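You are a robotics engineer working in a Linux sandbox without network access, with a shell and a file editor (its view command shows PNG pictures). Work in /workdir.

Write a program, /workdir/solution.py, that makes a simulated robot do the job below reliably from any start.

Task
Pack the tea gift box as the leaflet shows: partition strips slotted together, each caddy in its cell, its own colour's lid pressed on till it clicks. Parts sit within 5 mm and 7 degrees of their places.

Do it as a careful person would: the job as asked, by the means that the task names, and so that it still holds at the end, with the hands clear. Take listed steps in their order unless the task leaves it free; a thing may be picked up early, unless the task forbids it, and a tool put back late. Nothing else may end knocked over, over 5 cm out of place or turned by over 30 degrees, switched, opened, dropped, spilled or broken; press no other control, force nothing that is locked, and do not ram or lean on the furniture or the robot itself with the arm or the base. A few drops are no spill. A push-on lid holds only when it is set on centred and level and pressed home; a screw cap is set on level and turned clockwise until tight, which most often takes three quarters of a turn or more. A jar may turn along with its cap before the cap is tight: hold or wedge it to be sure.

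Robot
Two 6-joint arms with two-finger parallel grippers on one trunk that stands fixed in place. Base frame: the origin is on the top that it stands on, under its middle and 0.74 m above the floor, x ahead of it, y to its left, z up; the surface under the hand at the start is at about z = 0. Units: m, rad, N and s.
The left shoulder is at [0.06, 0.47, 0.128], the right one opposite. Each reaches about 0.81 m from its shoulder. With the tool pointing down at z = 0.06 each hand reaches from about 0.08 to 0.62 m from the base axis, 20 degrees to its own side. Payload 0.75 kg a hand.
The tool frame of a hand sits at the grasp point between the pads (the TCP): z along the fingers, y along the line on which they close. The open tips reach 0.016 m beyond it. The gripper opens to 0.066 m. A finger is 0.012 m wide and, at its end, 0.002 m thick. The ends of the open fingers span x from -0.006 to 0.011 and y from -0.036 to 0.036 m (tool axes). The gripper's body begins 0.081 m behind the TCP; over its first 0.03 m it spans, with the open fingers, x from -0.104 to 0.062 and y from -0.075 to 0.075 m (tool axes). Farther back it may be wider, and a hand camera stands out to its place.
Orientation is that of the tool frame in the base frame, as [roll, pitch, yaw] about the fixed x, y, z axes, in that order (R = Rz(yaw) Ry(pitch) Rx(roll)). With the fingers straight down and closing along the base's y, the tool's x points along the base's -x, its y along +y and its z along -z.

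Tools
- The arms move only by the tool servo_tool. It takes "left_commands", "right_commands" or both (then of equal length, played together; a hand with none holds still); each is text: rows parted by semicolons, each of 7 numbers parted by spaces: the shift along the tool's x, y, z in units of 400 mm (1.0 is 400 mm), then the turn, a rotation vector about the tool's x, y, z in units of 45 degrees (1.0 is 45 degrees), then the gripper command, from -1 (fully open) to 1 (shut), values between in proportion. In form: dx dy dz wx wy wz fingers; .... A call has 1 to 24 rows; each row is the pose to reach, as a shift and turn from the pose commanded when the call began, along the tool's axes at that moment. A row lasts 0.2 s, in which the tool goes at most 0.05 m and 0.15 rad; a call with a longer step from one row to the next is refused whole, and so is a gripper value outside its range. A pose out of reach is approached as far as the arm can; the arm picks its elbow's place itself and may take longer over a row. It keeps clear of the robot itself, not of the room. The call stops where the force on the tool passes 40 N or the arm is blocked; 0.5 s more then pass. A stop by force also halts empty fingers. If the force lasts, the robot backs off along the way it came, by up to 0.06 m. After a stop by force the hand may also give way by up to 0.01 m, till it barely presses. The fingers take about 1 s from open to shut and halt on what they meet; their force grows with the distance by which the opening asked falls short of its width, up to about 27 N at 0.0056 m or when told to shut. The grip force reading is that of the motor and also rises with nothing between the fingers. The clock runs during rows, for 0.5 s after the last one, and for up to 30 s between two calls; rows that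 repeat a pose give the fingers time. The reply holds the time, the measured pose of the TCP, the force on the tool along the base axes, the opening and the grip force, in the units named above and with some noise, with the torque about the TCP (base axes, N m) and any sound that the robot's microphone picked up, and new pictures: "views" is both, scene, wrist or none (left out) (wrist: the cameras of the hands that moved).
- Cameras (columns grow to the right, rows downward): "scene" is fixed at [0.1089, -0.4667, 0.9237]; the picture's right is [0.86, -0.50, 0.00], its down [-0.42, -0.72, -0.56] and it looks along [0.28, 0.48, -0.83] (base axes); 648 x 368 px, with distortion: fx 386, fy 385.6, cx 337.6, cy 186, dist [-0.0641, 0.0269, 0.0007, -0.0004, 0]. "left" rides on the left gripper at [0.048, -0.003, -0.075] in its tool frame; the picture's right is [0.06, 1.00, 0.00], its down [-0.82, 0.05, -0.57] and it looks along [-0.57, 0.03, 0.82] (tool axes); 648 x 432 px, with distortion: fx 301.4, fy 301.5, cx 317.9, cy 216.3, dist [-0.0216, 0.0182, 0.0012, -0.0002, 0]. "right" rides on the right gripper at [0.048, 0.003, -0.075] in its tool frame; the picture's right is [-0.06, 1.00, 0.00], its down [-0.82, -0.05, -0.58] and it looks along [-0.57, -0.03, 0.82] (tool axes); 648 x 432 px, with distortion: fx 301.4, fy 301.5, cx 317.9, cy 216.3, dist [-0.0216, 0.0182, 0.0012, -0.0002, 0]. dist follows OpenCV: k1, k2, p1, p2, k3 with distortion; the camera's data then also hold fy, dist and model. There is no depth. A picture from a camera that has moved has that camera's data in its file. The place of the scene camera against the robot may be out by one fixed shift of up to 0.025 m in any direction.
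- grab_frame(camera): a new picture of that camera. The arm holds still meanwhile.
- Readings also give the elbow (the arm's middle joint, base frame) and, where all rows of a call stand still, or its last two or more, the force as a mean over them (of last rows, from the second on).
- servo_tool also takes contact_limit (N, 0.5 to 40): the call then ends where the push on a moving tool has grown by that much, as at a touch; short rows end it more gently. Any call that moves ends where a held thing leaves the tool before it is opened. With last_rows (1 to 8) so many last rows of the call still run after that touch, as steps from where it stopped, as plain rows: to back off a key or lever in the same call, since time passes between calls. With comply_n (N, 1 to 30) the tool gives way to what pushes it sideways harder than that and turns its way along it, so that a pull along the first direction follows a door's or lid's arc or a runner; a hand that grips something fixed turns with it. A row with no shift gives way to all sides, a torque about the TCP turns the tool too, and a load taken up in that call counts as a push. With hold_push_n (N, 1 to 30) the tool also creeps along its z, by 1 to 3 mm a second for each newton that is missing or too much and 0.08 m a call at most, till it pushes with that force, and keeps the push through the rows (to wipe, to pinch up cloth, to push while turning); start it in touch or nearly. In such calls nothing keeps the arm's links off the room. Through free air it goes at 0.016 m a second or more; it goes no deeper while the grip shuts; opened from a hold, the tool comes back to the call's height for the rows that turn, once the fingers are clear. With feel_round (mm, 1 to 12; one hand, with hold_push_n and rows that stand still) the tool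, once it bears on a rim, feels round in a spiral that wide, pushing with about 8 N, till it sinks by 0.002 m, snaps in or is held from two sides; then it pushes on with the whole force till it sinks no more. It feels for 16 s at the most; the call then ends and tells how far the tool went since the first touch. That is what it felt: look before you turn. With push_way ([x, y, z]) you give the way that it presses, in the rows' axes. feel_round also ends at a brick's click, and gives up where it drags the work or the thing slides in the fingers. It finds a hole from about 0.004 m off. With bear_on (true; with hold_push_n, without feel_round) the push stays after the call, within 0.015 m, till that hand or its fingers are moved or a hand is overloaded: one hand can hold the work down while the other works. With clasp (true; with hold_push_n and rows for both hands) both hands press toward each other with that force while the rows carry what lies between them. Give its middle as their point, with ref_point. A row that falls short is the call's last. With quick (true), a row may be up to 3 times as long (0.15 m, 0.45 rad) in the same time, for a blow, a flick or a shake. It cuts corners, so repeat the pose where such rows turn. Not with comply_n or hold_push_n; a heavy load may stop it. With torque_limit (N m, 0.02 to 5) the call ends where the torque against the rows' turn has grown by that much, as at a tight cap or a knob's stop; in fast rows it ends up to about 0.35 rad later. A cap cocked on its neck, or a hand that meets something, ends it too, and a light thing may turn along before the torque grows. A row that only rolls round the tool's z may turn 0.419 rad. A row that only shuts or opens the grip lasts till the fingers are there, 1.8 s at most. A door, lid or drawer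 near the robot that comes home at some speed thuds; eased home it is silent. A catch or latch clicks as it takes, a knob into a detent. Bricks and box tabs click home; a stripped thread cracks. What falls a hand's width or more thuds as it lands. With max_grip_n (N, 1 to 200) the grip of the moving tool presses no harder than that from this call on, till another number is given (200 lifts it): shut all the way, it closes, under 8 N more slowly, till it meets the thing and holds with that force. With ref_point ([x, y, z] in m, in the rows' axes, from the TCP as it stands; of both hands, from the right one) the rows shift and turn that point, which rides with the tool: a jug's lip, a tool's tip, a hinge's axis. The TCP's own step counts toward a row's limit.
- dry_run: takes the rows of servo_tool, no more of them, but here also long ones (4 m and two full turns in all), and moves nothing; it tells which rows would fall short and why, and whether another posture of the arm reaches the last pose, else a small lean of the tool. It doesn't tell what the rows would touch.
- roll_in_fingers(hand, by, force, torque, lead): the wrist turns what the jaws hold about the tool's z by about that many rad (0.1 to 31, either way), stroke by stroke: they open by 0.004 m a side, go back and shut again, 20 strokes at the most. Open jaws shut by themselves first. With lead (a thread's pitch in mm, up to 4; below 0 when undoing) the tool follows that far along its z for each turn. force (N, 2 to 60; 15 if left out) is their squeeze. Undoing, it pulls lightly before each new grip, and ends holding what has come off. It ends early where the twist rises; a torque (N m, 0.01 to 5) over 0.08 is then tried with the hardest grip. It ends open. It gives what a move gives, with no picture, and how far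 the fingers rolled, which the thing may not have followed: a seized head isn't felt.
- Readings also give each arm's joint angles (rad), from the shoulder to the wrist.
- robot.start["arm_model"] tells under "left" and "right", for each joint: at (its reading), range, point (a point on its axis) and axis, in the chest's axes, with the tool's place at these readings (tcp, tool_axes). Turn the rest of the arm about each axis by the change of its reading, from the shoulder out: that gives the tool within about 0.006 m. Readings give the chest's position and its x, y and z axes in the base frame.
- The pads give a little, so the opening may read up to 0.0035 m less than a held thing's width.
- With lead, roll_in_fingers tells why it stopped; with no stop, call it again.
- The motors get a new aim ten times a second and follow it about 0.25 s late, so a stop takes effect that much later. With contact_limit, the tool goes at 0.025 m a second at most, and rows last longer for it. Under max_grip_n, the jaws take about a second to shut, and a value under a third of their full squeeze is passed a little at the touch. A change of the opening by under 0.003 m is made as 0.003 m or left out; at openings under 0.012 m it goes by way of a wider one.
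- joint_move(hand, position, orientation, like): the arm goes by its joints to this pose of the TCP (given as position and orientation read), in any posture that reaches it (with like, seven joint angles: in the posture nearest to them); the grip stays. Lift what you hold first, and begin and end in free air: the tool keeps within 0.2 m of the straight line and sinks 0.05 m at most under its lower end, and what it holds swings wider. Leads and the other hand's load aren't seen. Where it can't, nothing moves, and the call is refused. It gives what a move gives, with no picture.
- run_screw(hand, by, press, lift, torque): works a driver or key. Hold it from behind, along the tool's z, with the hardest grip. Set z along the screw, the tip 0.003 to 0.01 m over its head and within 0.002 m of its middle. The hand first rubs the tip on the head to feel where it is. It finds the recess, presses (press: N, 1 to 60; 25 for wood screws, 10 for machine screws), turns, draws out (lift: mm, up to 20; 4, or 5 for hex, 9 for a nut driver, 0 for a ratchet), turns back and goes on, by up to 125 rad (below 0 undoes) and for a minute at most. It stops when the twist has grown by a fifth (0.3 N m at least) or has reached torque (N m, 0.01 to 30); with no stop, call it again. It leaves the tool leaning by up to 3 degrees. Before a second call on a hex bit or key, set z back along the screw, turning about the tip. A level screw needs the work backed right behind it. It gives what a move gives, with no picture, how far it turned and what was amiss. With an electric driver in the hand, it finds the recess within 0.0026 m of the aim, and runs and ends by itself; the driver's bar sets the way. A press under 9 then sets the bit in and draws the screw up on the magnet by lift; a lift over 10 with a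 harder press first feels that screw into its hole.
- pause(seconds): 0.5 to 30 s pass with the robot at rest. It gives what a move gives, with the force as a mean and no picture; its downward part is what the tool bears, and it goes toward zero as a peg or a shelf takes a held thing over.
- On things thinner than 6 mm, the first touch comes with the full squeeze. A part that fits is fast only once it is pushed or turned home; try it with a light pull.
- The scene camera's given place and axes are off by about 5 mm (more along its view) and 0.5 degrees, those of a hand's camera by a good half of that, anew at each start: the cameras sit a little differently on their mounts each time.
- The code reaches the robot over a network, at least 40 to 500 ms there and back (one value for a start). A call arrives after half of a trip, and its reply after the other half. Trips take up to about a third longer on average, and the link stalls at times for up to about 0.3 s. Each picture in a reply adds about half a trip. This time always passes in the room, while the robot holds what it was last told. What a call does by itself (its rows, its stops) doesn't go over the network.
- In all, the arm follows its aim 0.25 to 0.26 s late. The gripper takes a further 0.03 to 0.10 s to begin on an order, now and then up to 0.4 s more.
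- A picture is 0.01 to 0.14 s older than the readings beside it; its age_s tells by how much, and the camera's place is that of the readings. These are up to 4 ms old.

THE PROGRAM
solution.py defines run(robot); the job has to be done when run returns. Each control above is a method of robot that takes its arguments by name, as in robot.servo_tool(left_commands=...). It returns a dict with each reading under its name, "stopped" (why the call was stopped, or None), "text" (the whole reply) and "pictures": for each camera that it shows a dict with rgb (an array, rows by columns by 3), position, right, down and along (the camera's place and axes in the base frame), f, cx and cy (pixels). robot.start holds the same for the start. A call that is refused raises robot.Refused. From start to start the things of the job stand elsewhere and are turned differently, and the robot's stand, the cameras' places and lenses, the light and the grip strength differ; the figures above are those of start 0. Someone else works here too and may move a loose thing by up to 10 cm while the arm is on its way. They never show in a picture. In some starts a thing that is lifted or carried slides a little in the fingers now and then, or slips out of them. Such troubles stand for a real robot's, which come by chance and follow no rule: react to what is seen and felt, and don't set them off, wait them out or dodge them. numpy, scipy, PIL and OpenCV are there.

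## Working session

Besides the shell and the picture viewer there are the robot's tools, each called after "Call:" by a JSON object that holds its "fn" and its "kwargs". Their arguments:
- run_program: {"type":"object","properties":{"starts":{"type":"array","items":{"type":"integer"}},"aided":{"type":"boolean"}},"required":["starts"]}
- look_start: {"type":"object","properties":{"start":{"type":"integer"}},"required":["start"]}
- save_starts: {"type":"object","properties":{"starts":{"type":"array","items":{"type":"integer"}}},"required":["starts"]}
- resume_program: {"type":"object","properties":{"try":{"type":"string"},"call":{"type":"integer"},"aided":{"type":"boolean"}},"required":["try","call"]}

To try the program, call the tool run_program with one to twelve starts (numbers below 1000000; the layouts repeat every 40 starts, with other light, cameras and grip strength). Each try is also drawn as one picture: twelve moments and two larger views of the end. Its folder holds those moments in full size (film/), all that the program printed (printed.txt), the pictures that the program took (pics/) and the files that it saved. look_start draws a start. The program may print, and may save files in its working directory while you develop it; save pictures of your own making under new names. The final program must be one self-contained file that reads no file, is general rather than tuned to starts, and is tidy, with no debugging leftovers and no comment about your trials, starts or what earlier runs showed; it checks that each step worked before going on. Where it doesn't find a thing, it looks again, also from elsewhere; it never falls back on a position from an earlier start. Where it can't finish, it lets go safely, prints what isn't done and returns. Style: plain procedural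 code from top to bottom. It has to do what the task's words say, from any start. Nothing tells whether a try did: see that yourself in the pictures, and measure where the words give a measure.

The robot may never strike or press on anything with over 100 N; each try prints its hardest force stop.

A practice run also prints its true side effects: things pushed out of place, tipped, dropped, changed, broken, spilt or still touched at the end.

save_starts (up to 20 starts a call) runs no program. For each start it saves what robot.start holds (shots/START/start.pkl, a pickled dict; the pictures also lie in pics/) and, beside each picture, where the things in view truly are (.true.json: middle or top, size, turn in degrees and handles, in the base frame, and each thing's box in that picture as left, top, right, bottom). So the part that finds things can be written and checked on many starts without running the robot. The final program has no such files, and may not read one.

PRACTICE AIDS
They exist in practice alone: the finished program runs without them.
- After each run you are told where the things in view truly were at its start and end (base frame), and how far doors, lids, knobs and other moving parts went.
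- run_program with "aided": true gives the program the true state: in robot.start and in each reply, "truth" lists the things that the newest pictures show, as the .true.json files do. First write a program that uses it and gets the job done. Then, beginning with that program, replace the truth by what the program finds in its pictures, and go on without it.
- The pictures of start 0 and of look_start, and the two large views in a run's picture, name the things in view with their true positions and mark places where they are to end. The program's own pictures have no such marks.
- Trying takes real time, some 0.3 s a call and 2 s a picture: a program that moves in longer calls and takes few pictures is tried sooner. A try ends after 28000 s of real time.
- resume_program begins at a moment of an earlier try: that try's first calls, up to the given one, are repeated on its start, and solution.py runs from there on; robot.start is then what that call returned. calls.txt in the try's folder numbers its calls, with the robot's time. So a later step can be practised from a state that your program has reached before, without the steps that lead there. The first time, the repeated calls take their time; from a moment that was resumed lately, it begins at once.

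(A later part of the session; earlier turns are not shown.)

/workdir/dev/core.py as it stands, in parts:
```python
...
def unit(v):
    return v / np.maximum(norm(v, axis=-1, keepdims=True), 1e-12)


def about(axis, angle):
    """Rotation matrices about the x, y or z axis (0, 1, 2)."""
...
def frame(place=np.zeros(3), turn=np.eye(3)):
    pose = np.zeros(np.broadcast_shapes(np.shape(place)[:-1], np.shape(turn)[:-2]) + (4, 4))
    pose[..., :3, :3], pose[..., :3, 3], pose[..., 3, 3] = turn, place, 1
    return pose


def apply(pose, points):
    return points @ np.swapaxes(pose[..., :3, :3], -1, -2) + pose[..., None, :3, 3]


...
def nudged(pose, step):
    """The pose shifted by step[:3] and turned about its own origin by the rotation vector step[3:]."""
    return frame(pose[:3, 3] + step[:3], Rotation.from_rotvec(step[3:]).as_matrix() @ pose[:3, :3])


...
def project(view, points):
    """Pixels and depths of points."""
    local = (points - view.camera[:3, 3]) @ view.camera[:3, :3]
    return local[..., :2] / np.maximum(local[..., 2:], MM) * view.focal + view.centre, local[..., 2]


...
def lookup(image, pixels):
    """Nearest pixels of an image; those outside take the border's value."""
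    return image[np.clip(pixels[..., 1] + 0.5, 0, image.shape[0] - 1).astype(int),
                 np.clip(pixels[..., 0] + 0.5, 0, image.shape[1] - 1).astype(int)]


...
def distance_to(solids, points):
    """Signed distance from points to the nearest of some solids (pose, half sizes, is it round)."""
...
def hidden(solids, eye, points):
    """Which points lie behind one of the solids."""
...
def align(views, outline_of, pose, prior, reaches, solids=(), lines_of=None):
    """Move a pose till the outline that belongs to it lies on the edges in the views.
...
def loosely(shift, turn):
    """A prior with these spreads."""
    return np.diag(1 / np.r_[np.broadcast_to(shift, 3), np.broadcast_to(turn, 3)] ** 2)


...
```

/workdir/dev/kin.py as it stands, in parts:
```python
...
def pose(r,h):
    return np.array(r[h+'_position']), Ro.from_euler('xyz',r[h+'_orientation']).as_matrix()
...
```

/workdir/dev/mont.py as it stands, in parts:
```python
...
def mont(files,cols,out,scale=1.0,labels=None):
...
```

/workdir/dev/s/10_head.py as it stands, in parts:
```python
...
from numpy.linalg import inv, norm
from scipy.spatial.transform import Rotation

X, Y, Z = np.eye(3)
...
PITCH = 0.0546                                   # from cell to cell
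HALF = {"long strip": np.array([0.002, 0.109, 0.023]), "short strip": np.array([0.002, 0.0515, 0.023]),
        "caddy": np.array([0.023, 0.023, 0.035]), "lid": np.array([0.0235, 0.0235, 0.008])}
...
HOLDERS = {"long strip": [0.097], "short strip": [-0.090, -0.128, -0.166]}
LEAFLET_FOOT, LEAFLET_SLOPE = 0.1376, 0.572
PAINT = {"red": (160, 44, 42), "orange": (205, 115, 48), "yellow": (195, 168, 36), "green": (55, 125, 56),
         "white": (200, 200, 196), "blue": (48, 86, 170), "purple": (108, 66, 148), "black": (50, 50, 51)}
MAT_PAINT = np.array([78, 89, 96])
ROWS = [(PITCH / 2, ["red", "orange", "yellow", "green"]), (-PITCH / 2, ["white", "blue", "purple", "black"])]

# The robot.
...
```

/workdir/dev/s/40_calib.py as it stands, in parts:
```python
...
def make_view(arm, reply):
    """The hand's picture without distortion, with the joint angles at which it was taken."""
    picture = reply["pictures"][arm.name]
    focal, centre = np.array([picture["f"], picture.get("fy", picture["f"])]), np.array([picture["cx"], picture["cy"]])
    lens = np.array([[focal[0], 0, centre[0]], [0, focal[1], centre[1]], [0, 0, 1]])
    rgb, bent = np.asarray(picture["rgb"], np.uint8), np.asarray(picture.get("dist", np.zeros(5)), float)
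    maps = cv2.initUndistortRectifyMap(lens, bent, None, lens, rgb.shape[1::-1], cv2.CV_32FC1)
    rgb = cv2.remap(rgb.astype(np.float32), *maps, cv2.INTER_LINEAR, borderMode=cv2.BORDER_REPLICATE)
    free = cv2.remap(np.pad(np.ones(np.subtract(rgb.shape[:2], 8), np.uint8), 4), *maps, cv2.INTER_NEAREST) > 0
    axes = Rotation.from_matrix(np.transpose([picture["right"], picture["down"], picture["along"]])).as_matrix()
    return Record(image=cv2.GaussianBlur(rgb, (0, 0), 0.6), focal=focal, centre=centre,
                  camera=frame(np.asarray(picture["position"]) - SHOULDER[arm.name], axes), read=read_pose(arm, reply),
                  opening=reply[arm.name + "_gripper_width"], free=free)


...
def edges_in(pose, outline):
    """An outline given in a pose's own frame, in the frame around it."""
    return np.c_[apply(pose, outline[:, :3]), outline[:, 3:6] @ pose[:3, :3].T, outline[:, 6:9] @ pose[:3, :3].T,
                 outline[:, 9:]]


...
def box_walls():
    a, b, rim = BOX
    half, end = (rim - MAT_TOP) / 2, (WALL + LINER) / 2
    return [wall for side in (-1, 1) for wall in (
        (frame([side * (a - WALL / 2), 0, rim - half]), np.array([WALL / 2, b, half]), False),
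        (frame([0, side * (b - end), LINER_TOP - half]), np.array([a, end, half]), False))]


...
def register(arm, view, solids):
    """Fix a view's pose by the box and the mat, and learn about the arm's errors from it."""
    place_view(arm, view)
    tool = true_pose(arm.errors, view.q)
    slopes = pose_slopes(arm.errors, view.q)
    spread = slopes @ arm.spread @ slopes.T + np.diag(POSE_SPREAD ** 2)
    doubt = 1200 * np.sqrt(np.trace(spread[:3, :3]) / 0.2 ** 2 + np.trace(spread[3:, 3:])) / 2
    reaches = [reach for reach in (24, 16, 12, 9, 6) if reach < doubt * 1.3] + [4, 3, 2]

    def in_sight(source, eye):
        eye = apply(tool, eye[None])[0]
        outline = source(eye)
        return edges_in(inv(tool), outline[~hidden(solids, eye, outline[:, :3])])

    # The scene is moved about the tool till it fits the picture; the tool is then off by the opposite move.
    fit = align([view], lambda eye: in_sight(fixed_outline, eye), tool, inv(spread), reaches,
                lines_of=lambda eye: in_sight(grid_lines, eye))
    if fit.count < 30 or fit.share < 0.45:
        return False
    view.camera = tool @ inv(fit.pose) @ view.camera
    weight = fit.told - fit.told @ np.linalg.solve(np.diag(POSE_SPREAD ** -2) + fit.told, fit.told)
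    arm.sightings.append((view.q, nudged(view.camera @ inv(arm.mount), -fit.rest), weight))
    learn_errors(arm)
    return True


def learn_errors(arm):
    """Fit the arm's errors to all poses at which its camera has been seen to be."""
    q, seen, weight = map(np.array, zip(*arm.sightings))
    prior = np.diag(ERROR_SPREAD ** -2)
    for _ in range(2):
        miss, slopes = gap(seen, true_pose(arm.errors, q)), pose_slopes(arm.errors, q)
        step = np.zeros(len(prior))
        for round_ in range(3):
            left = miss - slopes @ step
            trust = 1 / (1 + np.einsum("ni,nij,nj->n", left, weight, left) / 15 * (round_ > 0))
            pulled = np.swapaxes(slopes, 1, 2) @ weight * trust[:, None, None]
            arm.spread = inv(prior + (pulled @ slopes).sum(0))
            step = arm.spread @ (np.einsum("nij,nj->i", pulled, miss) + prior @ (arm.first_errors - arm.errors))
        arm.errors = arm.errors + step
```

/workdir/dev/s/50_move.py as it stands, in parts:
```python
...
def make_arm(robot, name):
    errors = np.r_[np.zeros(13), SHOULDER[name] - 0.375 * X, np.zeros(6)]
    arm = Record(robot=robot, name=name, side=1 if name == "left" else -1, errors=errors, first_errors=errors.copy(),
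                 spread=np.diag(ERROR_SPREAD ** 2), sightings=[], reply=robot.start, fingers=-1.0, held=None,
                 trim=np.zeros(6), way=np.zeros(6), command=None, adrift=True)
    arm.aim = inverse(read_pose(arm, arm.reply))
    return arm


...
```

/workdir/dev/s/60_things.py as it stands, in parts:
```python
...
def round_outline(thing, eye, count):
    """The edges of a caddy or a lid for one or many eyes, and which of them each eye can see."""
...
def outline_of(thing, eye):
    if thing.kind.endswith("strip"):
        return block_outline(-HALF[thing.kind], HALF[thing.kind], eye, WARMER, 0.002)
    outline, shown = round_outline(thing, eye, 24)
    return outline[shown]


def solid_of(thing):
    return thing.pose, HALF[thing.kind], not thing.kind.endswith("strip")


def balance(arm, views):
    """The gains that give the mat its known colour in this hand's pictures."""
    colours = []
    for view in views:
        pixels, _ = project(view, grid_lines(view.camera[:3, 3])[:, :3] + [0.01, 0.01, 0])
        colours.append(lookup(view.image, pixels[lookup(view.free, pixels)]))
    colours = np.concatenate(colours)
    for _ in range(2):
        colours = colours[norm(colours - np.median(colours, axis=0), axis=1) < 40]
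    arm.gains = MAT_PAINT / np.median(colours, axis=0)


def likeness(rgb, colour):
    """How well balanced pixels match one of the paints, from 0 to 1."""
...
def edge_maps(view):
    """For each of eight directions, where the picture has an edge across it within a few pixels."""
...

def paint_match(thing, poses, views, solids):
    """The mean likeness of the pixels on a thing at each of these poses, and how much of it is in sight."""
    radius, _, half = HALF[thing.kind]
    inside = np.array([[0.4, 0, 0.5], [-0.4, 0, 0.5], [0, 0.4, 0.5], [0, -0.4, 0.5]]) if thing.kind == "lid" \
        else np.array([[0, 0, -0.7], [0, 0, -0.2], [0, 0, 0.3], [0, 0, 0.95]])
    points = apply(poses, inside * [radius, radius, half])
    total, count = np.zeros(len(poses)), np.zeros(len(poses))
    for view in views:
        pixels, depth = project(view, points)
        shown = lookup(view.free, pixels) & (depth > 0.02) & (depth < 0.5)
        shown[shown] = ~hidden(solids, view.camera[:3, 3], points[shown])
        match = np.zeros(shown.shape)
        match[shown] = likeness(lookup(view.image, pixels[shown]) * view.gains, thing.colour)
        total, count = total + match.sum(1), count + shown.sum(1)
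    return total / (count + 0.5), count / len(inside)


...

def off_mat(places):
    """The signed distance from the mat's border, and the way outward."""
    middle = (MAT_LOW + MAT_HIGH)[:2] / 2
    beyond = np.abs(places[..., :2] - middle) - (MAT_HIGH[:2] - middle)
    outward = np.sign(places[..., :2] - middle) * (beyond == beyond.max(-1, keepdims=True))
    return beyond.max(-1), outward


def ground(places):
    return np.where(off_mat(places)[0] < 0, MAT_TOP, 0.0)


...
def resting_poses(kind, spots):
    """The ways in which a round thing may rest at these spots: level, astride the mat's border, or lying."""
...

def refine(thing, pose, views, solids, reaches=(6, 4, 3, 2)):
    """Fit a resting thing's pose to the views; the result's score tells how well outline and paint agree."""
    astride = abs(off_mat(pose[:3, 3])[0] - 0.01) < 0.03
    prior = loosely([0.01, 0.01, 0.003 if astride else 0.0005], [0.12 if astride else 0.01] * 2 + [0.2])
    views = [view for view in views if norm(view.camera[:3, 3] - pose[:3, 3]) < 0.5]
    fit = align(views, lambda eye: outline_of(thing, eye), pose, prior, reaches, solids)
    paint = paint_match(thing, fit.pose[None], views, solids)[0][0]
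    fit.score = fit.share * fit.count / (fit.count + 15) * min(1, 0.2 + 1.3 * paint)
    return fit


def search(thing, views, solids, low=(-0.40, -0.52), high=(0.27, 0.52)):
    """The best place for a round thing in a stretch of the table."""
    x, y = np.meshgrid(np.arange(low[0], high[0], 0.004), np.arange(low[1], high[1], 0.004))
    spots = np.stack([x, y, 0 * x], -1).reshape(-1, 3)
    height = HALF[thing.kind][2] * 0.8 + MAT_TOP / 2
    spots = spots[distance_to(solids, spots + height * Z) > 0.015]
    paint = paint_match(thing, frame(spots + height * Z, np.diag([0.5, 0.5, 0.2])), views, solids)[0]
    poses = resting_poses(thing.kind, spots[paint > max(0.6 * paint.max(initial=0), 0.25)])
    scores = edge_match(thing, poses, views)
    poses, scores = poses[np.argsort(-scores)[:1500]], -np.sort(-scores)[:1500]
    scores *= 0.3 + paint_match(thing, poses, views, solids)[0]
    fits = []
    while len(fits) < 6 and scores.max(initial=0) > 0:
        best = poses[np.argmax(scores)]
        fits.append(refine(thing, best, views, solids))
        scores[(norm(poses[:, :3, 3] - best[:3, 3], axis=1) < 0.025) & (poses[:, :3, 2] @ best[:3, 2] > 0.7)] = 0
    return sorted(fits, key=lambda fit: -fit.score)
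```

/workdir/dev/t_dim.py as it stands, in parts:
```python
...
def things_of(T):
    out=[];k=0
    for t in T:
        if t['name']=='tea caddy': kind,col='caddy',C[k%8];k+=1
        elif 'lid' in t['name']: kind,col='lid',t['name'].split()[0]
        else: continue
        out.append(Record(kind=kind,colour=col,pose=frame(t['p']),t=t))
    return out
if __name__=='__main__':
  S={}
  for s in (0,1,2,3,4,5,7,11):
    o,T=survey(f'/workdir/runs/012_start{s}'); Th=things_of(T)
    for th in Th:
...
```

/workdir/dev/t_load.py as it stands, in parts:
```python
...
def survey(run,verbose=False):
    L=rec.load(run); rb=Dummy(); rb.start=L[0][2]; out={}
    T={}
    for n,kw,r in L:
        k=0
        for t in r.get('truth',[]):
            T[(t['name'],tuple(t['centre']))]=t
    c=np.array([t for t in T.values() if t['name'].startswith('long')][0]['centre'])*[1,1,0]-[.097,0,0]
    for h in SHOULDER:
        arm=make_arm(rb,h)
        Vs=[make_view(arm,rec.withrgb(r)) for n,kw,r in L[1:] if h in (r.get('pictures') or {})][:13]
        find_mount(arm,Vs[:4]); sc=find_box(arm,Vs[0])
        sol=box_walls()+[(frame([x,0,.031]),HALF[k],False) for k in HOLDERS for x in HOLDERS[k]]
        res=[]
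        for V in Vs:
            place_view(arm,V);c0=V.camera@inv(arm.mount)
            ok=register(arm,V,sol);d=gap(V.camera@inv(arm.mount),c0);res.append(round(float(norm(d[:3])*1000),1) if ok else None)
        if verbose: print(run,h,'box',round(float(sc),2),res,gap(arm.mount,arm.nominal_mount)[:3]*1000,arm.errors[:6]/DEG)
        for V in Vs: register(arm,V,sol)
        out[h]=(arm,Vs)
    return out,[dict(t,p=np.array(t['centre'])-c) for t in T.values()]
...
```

View /workdir/tmp/a.png

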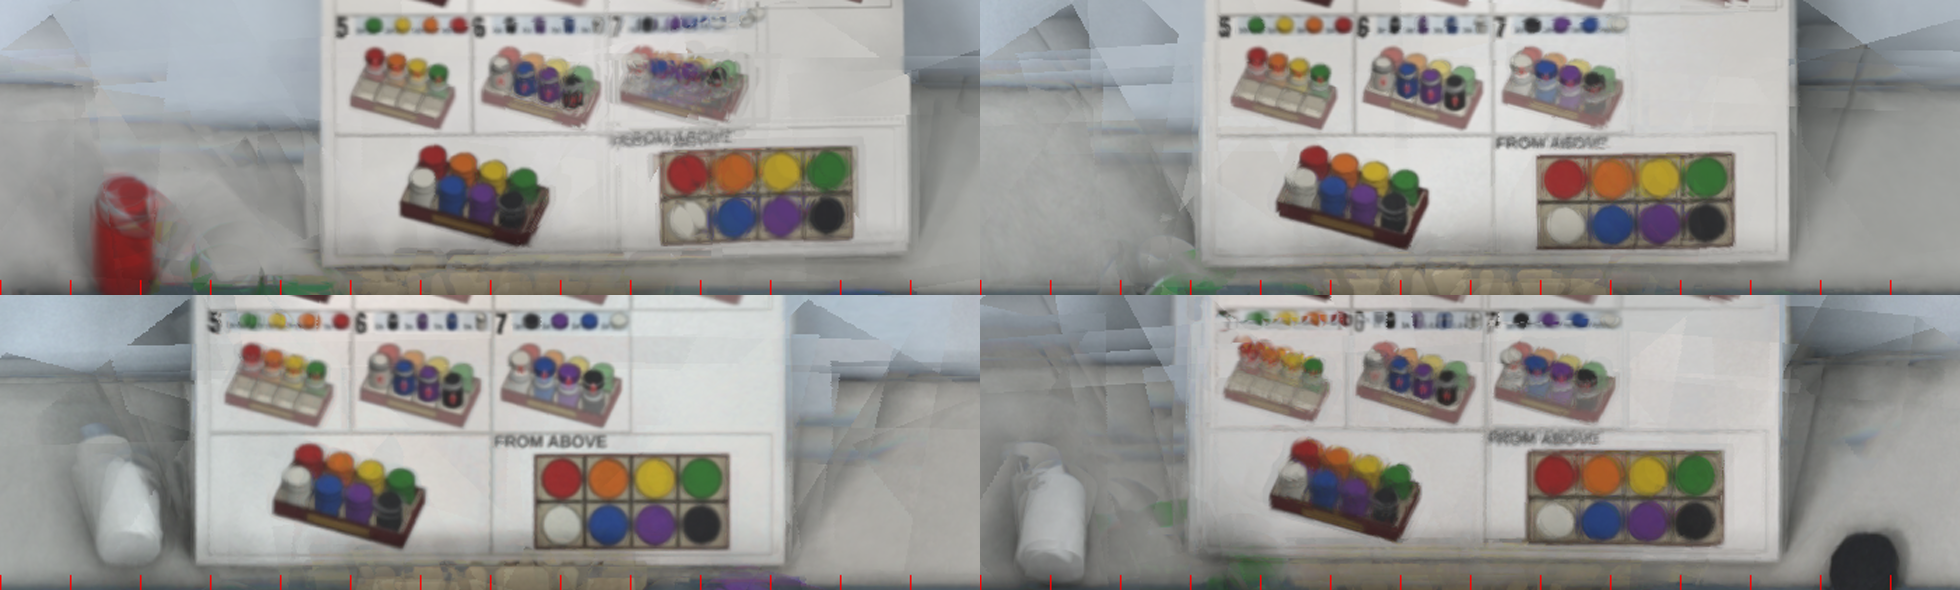

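```bash
cd /workdir/dev; python - <<'EOF'
s=open('s/10_head.py').read()
s=s.replace('''from scipy.spatial.transform import Rotation
''','''from scipy.optimize import linear_sum_assignment
from scipy.spatial.transform import Rotation
''')
s=s.replace('''LEAFLET_FOOT, LEAFLET_SLOPE = 0.1376, 0.572
''','''LEAFLET_FOOT, LEAFLET_SLOPE, LEAFLET_SIZE = 0.1376, 0.572, (0.42, 0.31)
PLAN_PITCH, PLAN_OFFSET = 0.0335, -0.101         # the leaflet's view from above, and its place from the middle
''')
s=s.replace('''ROWS = [(PITCH / 2, ["red", "orange", "yellow", "green"]), (-PITCH / 2, ["white", "blue", "purple", "black"])]
''','')
open('s/10_head.py','w').write(s)

s=open('s/40_calib.py').read()
s=s.replace('''    arm.sightings.append((view.q, nudged(view.camera @ inv(arm.mount), -fit.rest), weight))
''','''    arm.sightings[view.time] = view.q, nudged(view.camera @ inv(arm.mount), -fit.rest), weight
''').replace("zip(*arm.sightings)","zip(*arm.sightings.values())")
s=s.replace('''opening=reply[arm.name + "_gripper_width"], free=free)''','''opening=reply[arm.name + "_gripper_width"], free=free, time=reply["time"], gains=arm.gains)''')
open('s/40_calib.py','w').write(s)
s=open('s/50_move.py').read()
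s=s.replace("sightings=[], reply","sightings={}, gains=np.ones(3), reply")
open('s/50_move.py','w').write(s)

s=open('s/60_things.py').read()
s=s.replace("    arm.gains = MAT_PAINT / np.median(colours, axis=0)\n","    arm.gains[:] = MAT_PAINT / np.median(colours, axis=0)\n")
a=s.index('def paint_match'); 
s=s[:a]+'''def edge_at(view, pixels, facing):
    """How much of an edge there is at these pixels, facing these ways (rad)."""
    edges = edge_maps(view)
    row, column = np.moveaxis(np.clip(pixels[..., ::-1] + 0.5, 0, np.subtract(edges.shape[:2], 1)).astype(int), -1, 0)
    return edges[row, column, np.round(facing * 8 / np.pi).astype(int) % 8] / 255


def in_view(view, points):
    """The pixels and depths of points, and which of them are in the picture and near enough to judge."""
    pixels, depth = project(view, points)
    return pixels, depth, lookup(view.free, pixels) & (depth > 0.02) & (norm(points - view.camera[:3, 3], axis=-1) < 0.5)


def paint_match(thing, poses, views, solids):
    """The mean likeness of the pixels on a thing at each of these poses, and how much of it is in sight."""
    radius, _, half = HALF[thing.kind]
    inside = np.array([[0.4, 0, 0.5], [-0.4, 0, 0.5], [0, 0.4, 0.5], [0, -0.4, 0.5]]) if thing.kind == "lid" \\
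        else np.array([[0, 0, -0.7], [0, 0, -0.2], [0, 0, 0.3], [0, 0, 0.95]])
    points = apply(poses, inside * [radius, radius, half])
    total, count = np.zeros(len(poses)), np.zeros(len(poses))
    for view in views:
        pixels, _, shown = in_view(view, points)
        shown[shown] = ~hidden(solids, view.camera[:3, 3], points[shown])
        match = np.zeros(shown.shape)
        match[shown] = likeness(lookup(view.image, pixels[shown]) * view.gains, thing.colour)
        total, count = total + match.sum(1), count + shown.sum(1)
    return total / (count + 0.5), count / len(inside)


def edge_match(thing, poses, views):
    """The share of a round thing's outline that lies near fitting edges, at each of these poses."""
    total, count = np.zeros(len(poses)), np.zeros(len(poses))
    for view in views:
        near = in_view(view, poses[:, :3, 3])[2]
        turn, place = poses[near, :3, :3], poses[near, :3, 3]
        outline, shown = round_outline(thing, np.einsum("ni,nij->nj", view.camera[:3, 3] - place, turn), 6)
        pixels, _ = project(view, apply(poses[near], outline[..., :3]))
        along = project(view, apply(poses[near], outline[..., :3] + 1e-4 * outline[..., 3:6]))[0] - pixels
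        shown = shown & lookup(view.free, pixels)
        total[near] += (edge_at(view, pixels, np.arctan2(along[..., 0], -along[..., 1])) * shown).sum(1)
        count[near] += shown.sum(1)
    return total / (count + 5)


def promise(kind, spots, colours, views):
    """For each colour, how much each spot looks like a thing of this kind: its paint between two edges."""
    radius, _, half = HALF[kind]
    middles = spots + (ground(spots) + min(radius, half))[:, None] * Z
    angles = np.arange(16) * np.pi / 8
    ring = np.stack([np.cos(angles), np.sin(angles), 0 * angles], -1)
    width, paint, count = np.zeros(len(spots)), np.zeros((len(colours), len(spots))), np.full(len(spots), 0.5)
    for view in views:
        pixels, _, shown = in_view(view, middles)
        sight = unit(middles[shown] - view.camera[:3, 3])[:, None]
        across = ring @ view.camera[:3, :3].T
        rim = middles[shown, None] + radius * unit(across - sight * (across * sight).sum(-1, keepdims=True))
        edges = edge_at(view, project(view, rim)[0], angles)
        width[shown] += np.minimum(edges[:, :8], edges[:, 8:]).max(1)
        rgb = lookup(view.image, pixels[shown]) * view.gains
        paint[:, shown] += [likeness(rgb, colour) for colour in colours]
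        count += shown
    return (0.15 + width / count) * paint / count


'''+s[s.index('def off_mat'):s.index('def refine')]+'''def refine(thing, pose, views, solids, reaches=(6, 4, 3, 2)):
    """Fit a resting thing's pose to the views; the result's score tells how well outline and paint agree."""
    astride = abs(off_mat(pose[:3, 3])[0] - 0.01) < 0.03
    prior = loosely([0.01, 0.01, 0.003 if astride else 0.0005], [0.12 if astride else 0.01] * 2 + [0.2])
    views = [view for view in views if norm(view.camera[:3, 3] - pose[:3, 3]) < 0.5]
    fit = align(views, lambda eye: outline_of(thing, eye), pose, prior, reaches, solids)
    paint = paint_match(thing, fit.pose[None], views, solids)[0][0]
    fit.score = fit.share * fit.count / (fit.count + 15) * min(1, 0.2 + 1.3 * paint)
    return fit


def candidates(thing, spots, views, solids):
    """The few best fits of a round thing at these spots."""
    poses = resting_poses(thing.kind, spots)
    scores = edge_match(thing, poses, views) * (0.3 + paint_match(thing, poses, views, [])[0])
    fits, enough = [], 0.6 * scores.max(initial=0)
    while len(fits) < 4 and scores.max(initial=0) > enough:
        best = poses[np.argmax(scores)]
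        fits.append(refine(thing, best, views, solids))
        scores[(norm(poses[:, :3, 3] - best[:3, 3], axis=1) < 0.025) & (poses[:, :3, 2] @ best[:3, 2] > 0.7)] = 0
    return fits


def locate(things, views, solids):
    """Search the table for these caddies and lids. The best fits take their places first; the rest get None."""
    x, y = np.meshgrid(np.arange(-0.40, 0.27, 0.004), np.arange(-0.52, 0.52, 0.004))
    spots = np.stack([x, y, 0 * x], -1).reshape(-1, 3)
    spots = spots[distance_to(solids, spots + 0.02 * Z) > 0.015]
    fits = []
    for kind in ("caddy", "lid"):
        group = [thing for thing in things if thing.kind == kind]
        for thing, scores in zip(group, promise(kind, spots, [thing.colour for thing in group], views) if group else ()):
            best = np.argsort(-scores)[:600 if thing.colour in ("white", "black") else 120]
            fits += [(fit, thing) for fit in candidates(thing, spots[best[scores[best] > 0.02]], views, solids)]
            thing.pose = None
    taken = []
    for fit, thing in sorted(fits, key=lambda pair: -pair[0].score):
        if thing.pose is None and fit.score > 0.3 and distance_to(taken, fit.pose[:3, 3]) > 0.012:
            thing.pose, thing.score = fit.pose, fit.score
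            taken.append(solid_of(thing))


def read_leaflet(views):
    """The colours in the leaflet's view from above (back row first, left to right), and the leaflet as a solid."""
    face = frame(LEAFLET_FOOT * X, about(1, np.arctan(LEAFLET_SLOPE)))
    up, left = np.meshgrid(np.arange(0.0, 0.12, 0.002), np.arange(-0.36, 0.16, 0.002), indexing="ij")
    points = apply(face, np.stack([0 * up, left, up], -1))
    paint, count = np.zeros(up.shape + (len(PAINT),)), np.full(up.shape + (1,), 0.1)
    for view in views:
        pixels, _, shown = in_view(view, points)
        paint[shown] += np.transpose([likeness(lookup(view.image, pixels[shown]) * view.gains, name) for name in PAINT])
        count[shown] += 1
    paint = cv2.GaussianBlur(paint / count, (0, 0), 3)
    cells = np.round(np.array([(row, column) for row in (1, 0) for column in (3, 2, 1, 0)]) * PLAN_PITCH / 0.002).astype(int)
    discs = np.stack([np.roll(paint, -cell, (0, 1)) for cell in cells], 2)[:-cells[0, 0], :-cells[0, 1]]
    at = np.unravel_index(np.argmax(discs.max(2).sum(-1)), discs.shape[:2])
    cell, colour = linear_sum_assignment(-discs[at])
    middle = left[at] + 1.5 * PLAN_PITCH - PLAN_OFFSET
    half = np.array([0.12, LEAFLET_SIZE[0] / 2, LEAFLET_SIZE[1] / 2])
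    return ([list(PAINT)[k] for k in colour], discs[at][cell, colour].min(),
            (face @ frame([half[0], middle, half[2]]), half, False))


'''
open('s/60_things.py','w').write(s)

s=open('t_load.py').read()
s=s.replace("        out[h]=(arm,Vs)","        balance(arm,Vs); out[h]=(arm,Vs)")
open('t_load.py','w').write(s)
EOF
cat > t_search.py <<'EOF'
from t_dim import *
import sys
def draw(V,things):
    im=np.uint8(V.image[...,::-1]).copy()
    for th in things:
        if th.pose is None: continue
        ol=edges_in(th.pose,outline_of(th,apply(inv(th.pose),V.camera[None,:3,3])[0])); p,d=project(V,ol[:,:3])
        for q in p[(d>.02)&(abs(p).max(1)<2000)]: cv2.circle(im,tuple(np.int32(q*16)),11,(255,0,255) if th.colour=='green' else (0,255,0),-1,cv2.LINE_AA,4)
    return im
if __name__=='__main__':
  for s in sys.argv[1:]:
    o,T=survey(f'/workdir/runs/012_start{s}'); Th=things_of(T); Vs=o['left'][1]+o['right'][1]
    t=time.time(); lay,sc,leaf=read_leaflet(Vs); print(s,''.join(c[0] for c in lay),round(sc,2),leaf[0][1,3].round(3),f'{time.time()-t:.1f}s')
    sol=box_walls()+[leaf]+[(frame([x,0,.031]),HALF[k],False) for k in HOLDERS for x in HOLDERS[k]]+[(frame(o[h][0].errors[13:16]*[1,1,0]),np.array([.09,.09,.02]),True) for h in o]
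    F=[Record(kind=kind,colour=c) for kind in ('caddy','lid') for c in PAINT]
    t=time.time(); locate(F,Vs,sol); line_=[f'{time.time()-t:.1f}s']
    for th in F:
        if th.pose is None: line_.append(th.colour+' none'); continue
        tr=[x for x in Th if x.kind==th.kind and x.colour==th.colour]
        line_.append(f"{th.colour[:3]} {th.score:.2f} t{np.degrees(np.arccos(th.pose[2,2])):.0f}"+(f"/{tr[0].t['tilt']} e{norm(tr[0].pose[:3,3]-th.pose[:3,3])*1000:.1f}" if tr else ''))
    print('|'.join(line_),flush=True)
    mont([draw(Vs[k],F) for k in (5,9,11,18,22,24)],3,f'/workdir/tmp/s{s}.png')
EOF
python build.py; time python t_search.py 0 1 2 3 4 5 7 11
```

```text
0 roygwbpb 0.68 -0.089 0.2s
14.4s|red 0.58 t12/14 e1.4|ora 0.76 t0/0 e0.4|yel 0.76 t0/0 e0.5|gre 0.61 t1/0 e0.7|whi 0.90 t0/0 e0.3|blu 0.62 t0/0 e0.6|pur 0.64 t0/0 e0.5|bla 0.72 t0/0 e0.4|red 0.90 t0/0 e0.8|ora 0.89 t0/0 e0.4|yel 0.89 t1/0 e0.4|gre 0.90 t0/0 e0.3|whi 0.61 t0/0 e1.4|blu 0.87 t0|pur 0.82 t0|bla 0.93 t0
1 roygwbpb 0.8 -0.001 0.2s
14.1s|red 0.67 t1/0 e1.0|ora 0.81 t12/12 e0.6|yel 0.80 t1/0 e0.8|gre 0.53 t1/0 e0.3|whi 0.66 t1/0 e0.7|blu 0.59 t0/0 e0.5|pur 0.65 t0/0 e0.7|bla 0.73 t0/0 e1.4|red 0.89 t0/0 e0.6|ora 0.83 t0/0 e0.5|yel 0.80 t0/0 e0.5|gre 0.80 t0/0 e0.3|whi 0.59 t0/0 e0.9|blu 0.82 t4|pur 0.79 t0|bla 0.80 t0
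2 roygwbpb 0.73 -0.017 0.2s
15.3s|red 0.68 t0/0 e0.6|ora 0.65 t90/90 e0.8|yel 0.83 t0/0 e1.2|gre 0.52 t0/0 e0.6|whi 0.75 t1/0 e0.4|blu 0.62 t0/0 e0.7|pur 0.66 t0/0 e0.9|bla 0.79 t1/0 e1.3|red 0.91 t0/0 e0.5|ora 0.92 t0/0 e0.3|yel 0.94 t16/19 e1.4|gre 0.86 t0/0 e0.2|whi 0.88 t0|blu 0.87 t14|pur 0.86 t0|bla 0.92 t0
3 roygwbpb 0.67 -0.001 0.2s
17.5s|red 0.59 t0/0 e0.3|ora 0.69 t1/0 e0.2|yel 0.73 t1/0 e0.6|gre 0.47 t0/0 e0.9|whi 0.73 t1/0 e0.5|blu 0.59 t0/0 e0.6|pur 0.51 t13/13 e0.5|bla 0.82 t0/0 e0.3|red 0.87 t0/0 e0.6|ora 0.83 t7/11 e0.5|yel 0.85 t12/11 e0.8|gre 0.90 t1/0 e0.9|whi 0.84 t12|blu 0.90 t4|pur 0.84 t0|bla 0.89 t0
4 roygwbpb 0.76 -0.113 0.3s
19.2s|red 0.84 t0/0 e0.4|ora 0.75 t0/0 e0.6|yel 0.72 t1/0 e0.3|gre 0.57 t0/0 e0.7|whi 0.80 t89/90 e2.1|blu 0.65 t0/0 e0.7|pur 0.72 t0/0 e0.5|bla 0.74 t1/0 e0.7|red 0.91 t0/0 e0.8|ora 0.88 t1/0 e0.4|yel 0.91 t0/0 e0.4|gre 0.86 t0/0 e0.2|whi 0.90 t1|blu 0.93 t0|pur 0.85 t0|bla 0.85 t0
5 roygwbpb 0.82 -0.001 0.2s
16.5s|red 0.84 t0/0 e0.5|ora 0.54 t90/90 e0.9|yel 0.89 t0/0 e0.5|gre 0.63 t0/0 e0.8|whi 0.69 t90/90 e1.2|blu 0.71 t0/0 e0.6|pur 0.70 t1/0 e0.9|bla 0.61 t0/0 e0.3|red 0.89 t0/0 e0.8|ora 0.89 t0/0 e0.4|yel 0.91 t0/0 e0.4|gre 0.88 t0/0 e0.2|whi 0.92 t1|blu 0.90 t15|pur 0.90 t0|bla 0.84 t0
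7 roygwbpb 0.63 -0.001 0.2s
12.7s|red 0.72 t0/0 e0.5|ora 0.91 t14/15 e1.9|yel 0.90 t0/0 e0.4|gre 0.62 t0/0 e0.8|whi 0.90 t1/0 e1.4|blu 0.64 t0/0 e0.8|pur 0.69 t0/0 e1.0|bla 0.54 t90/90 e0.5|red 0.89 t0/0 e0.7|ora 0.94 t0/0 e0.4|yel 0.89 t0/0 e0.7|gre 0.89 t15/15 e1.4|whi 0.93 t18|blu 0.83 t3|pur 0.86 t0|bla 0.86 t0
11 roygwbpb 0.74 -0.009 0.3s
14.8s|red 0.85 t0/0 e0.3|ora 0.89 t1/0 e0.9|yel 0.91 t0/0 e0.9|gre 0.59 t0/0 e0.8|whi 0.74 t90/90 e1.4|blu 0.64 t0/0 e1.1|pur 0.60 t90/90 e1.1|bla 0.85 t0/0 e1.3|red 0.91 t0/0 e0.7|ora 0.92 t0/0 e0.5|yel 0.87 t0/0 e0.4|gre 0.84 t0/0 e0.6|whi 0.88 t16|blu 0.80 t4|pur 0.88 t0|bla 0.92 t16
real	2m43.274s
user	2m0.970s
sys	0m2.263s
```

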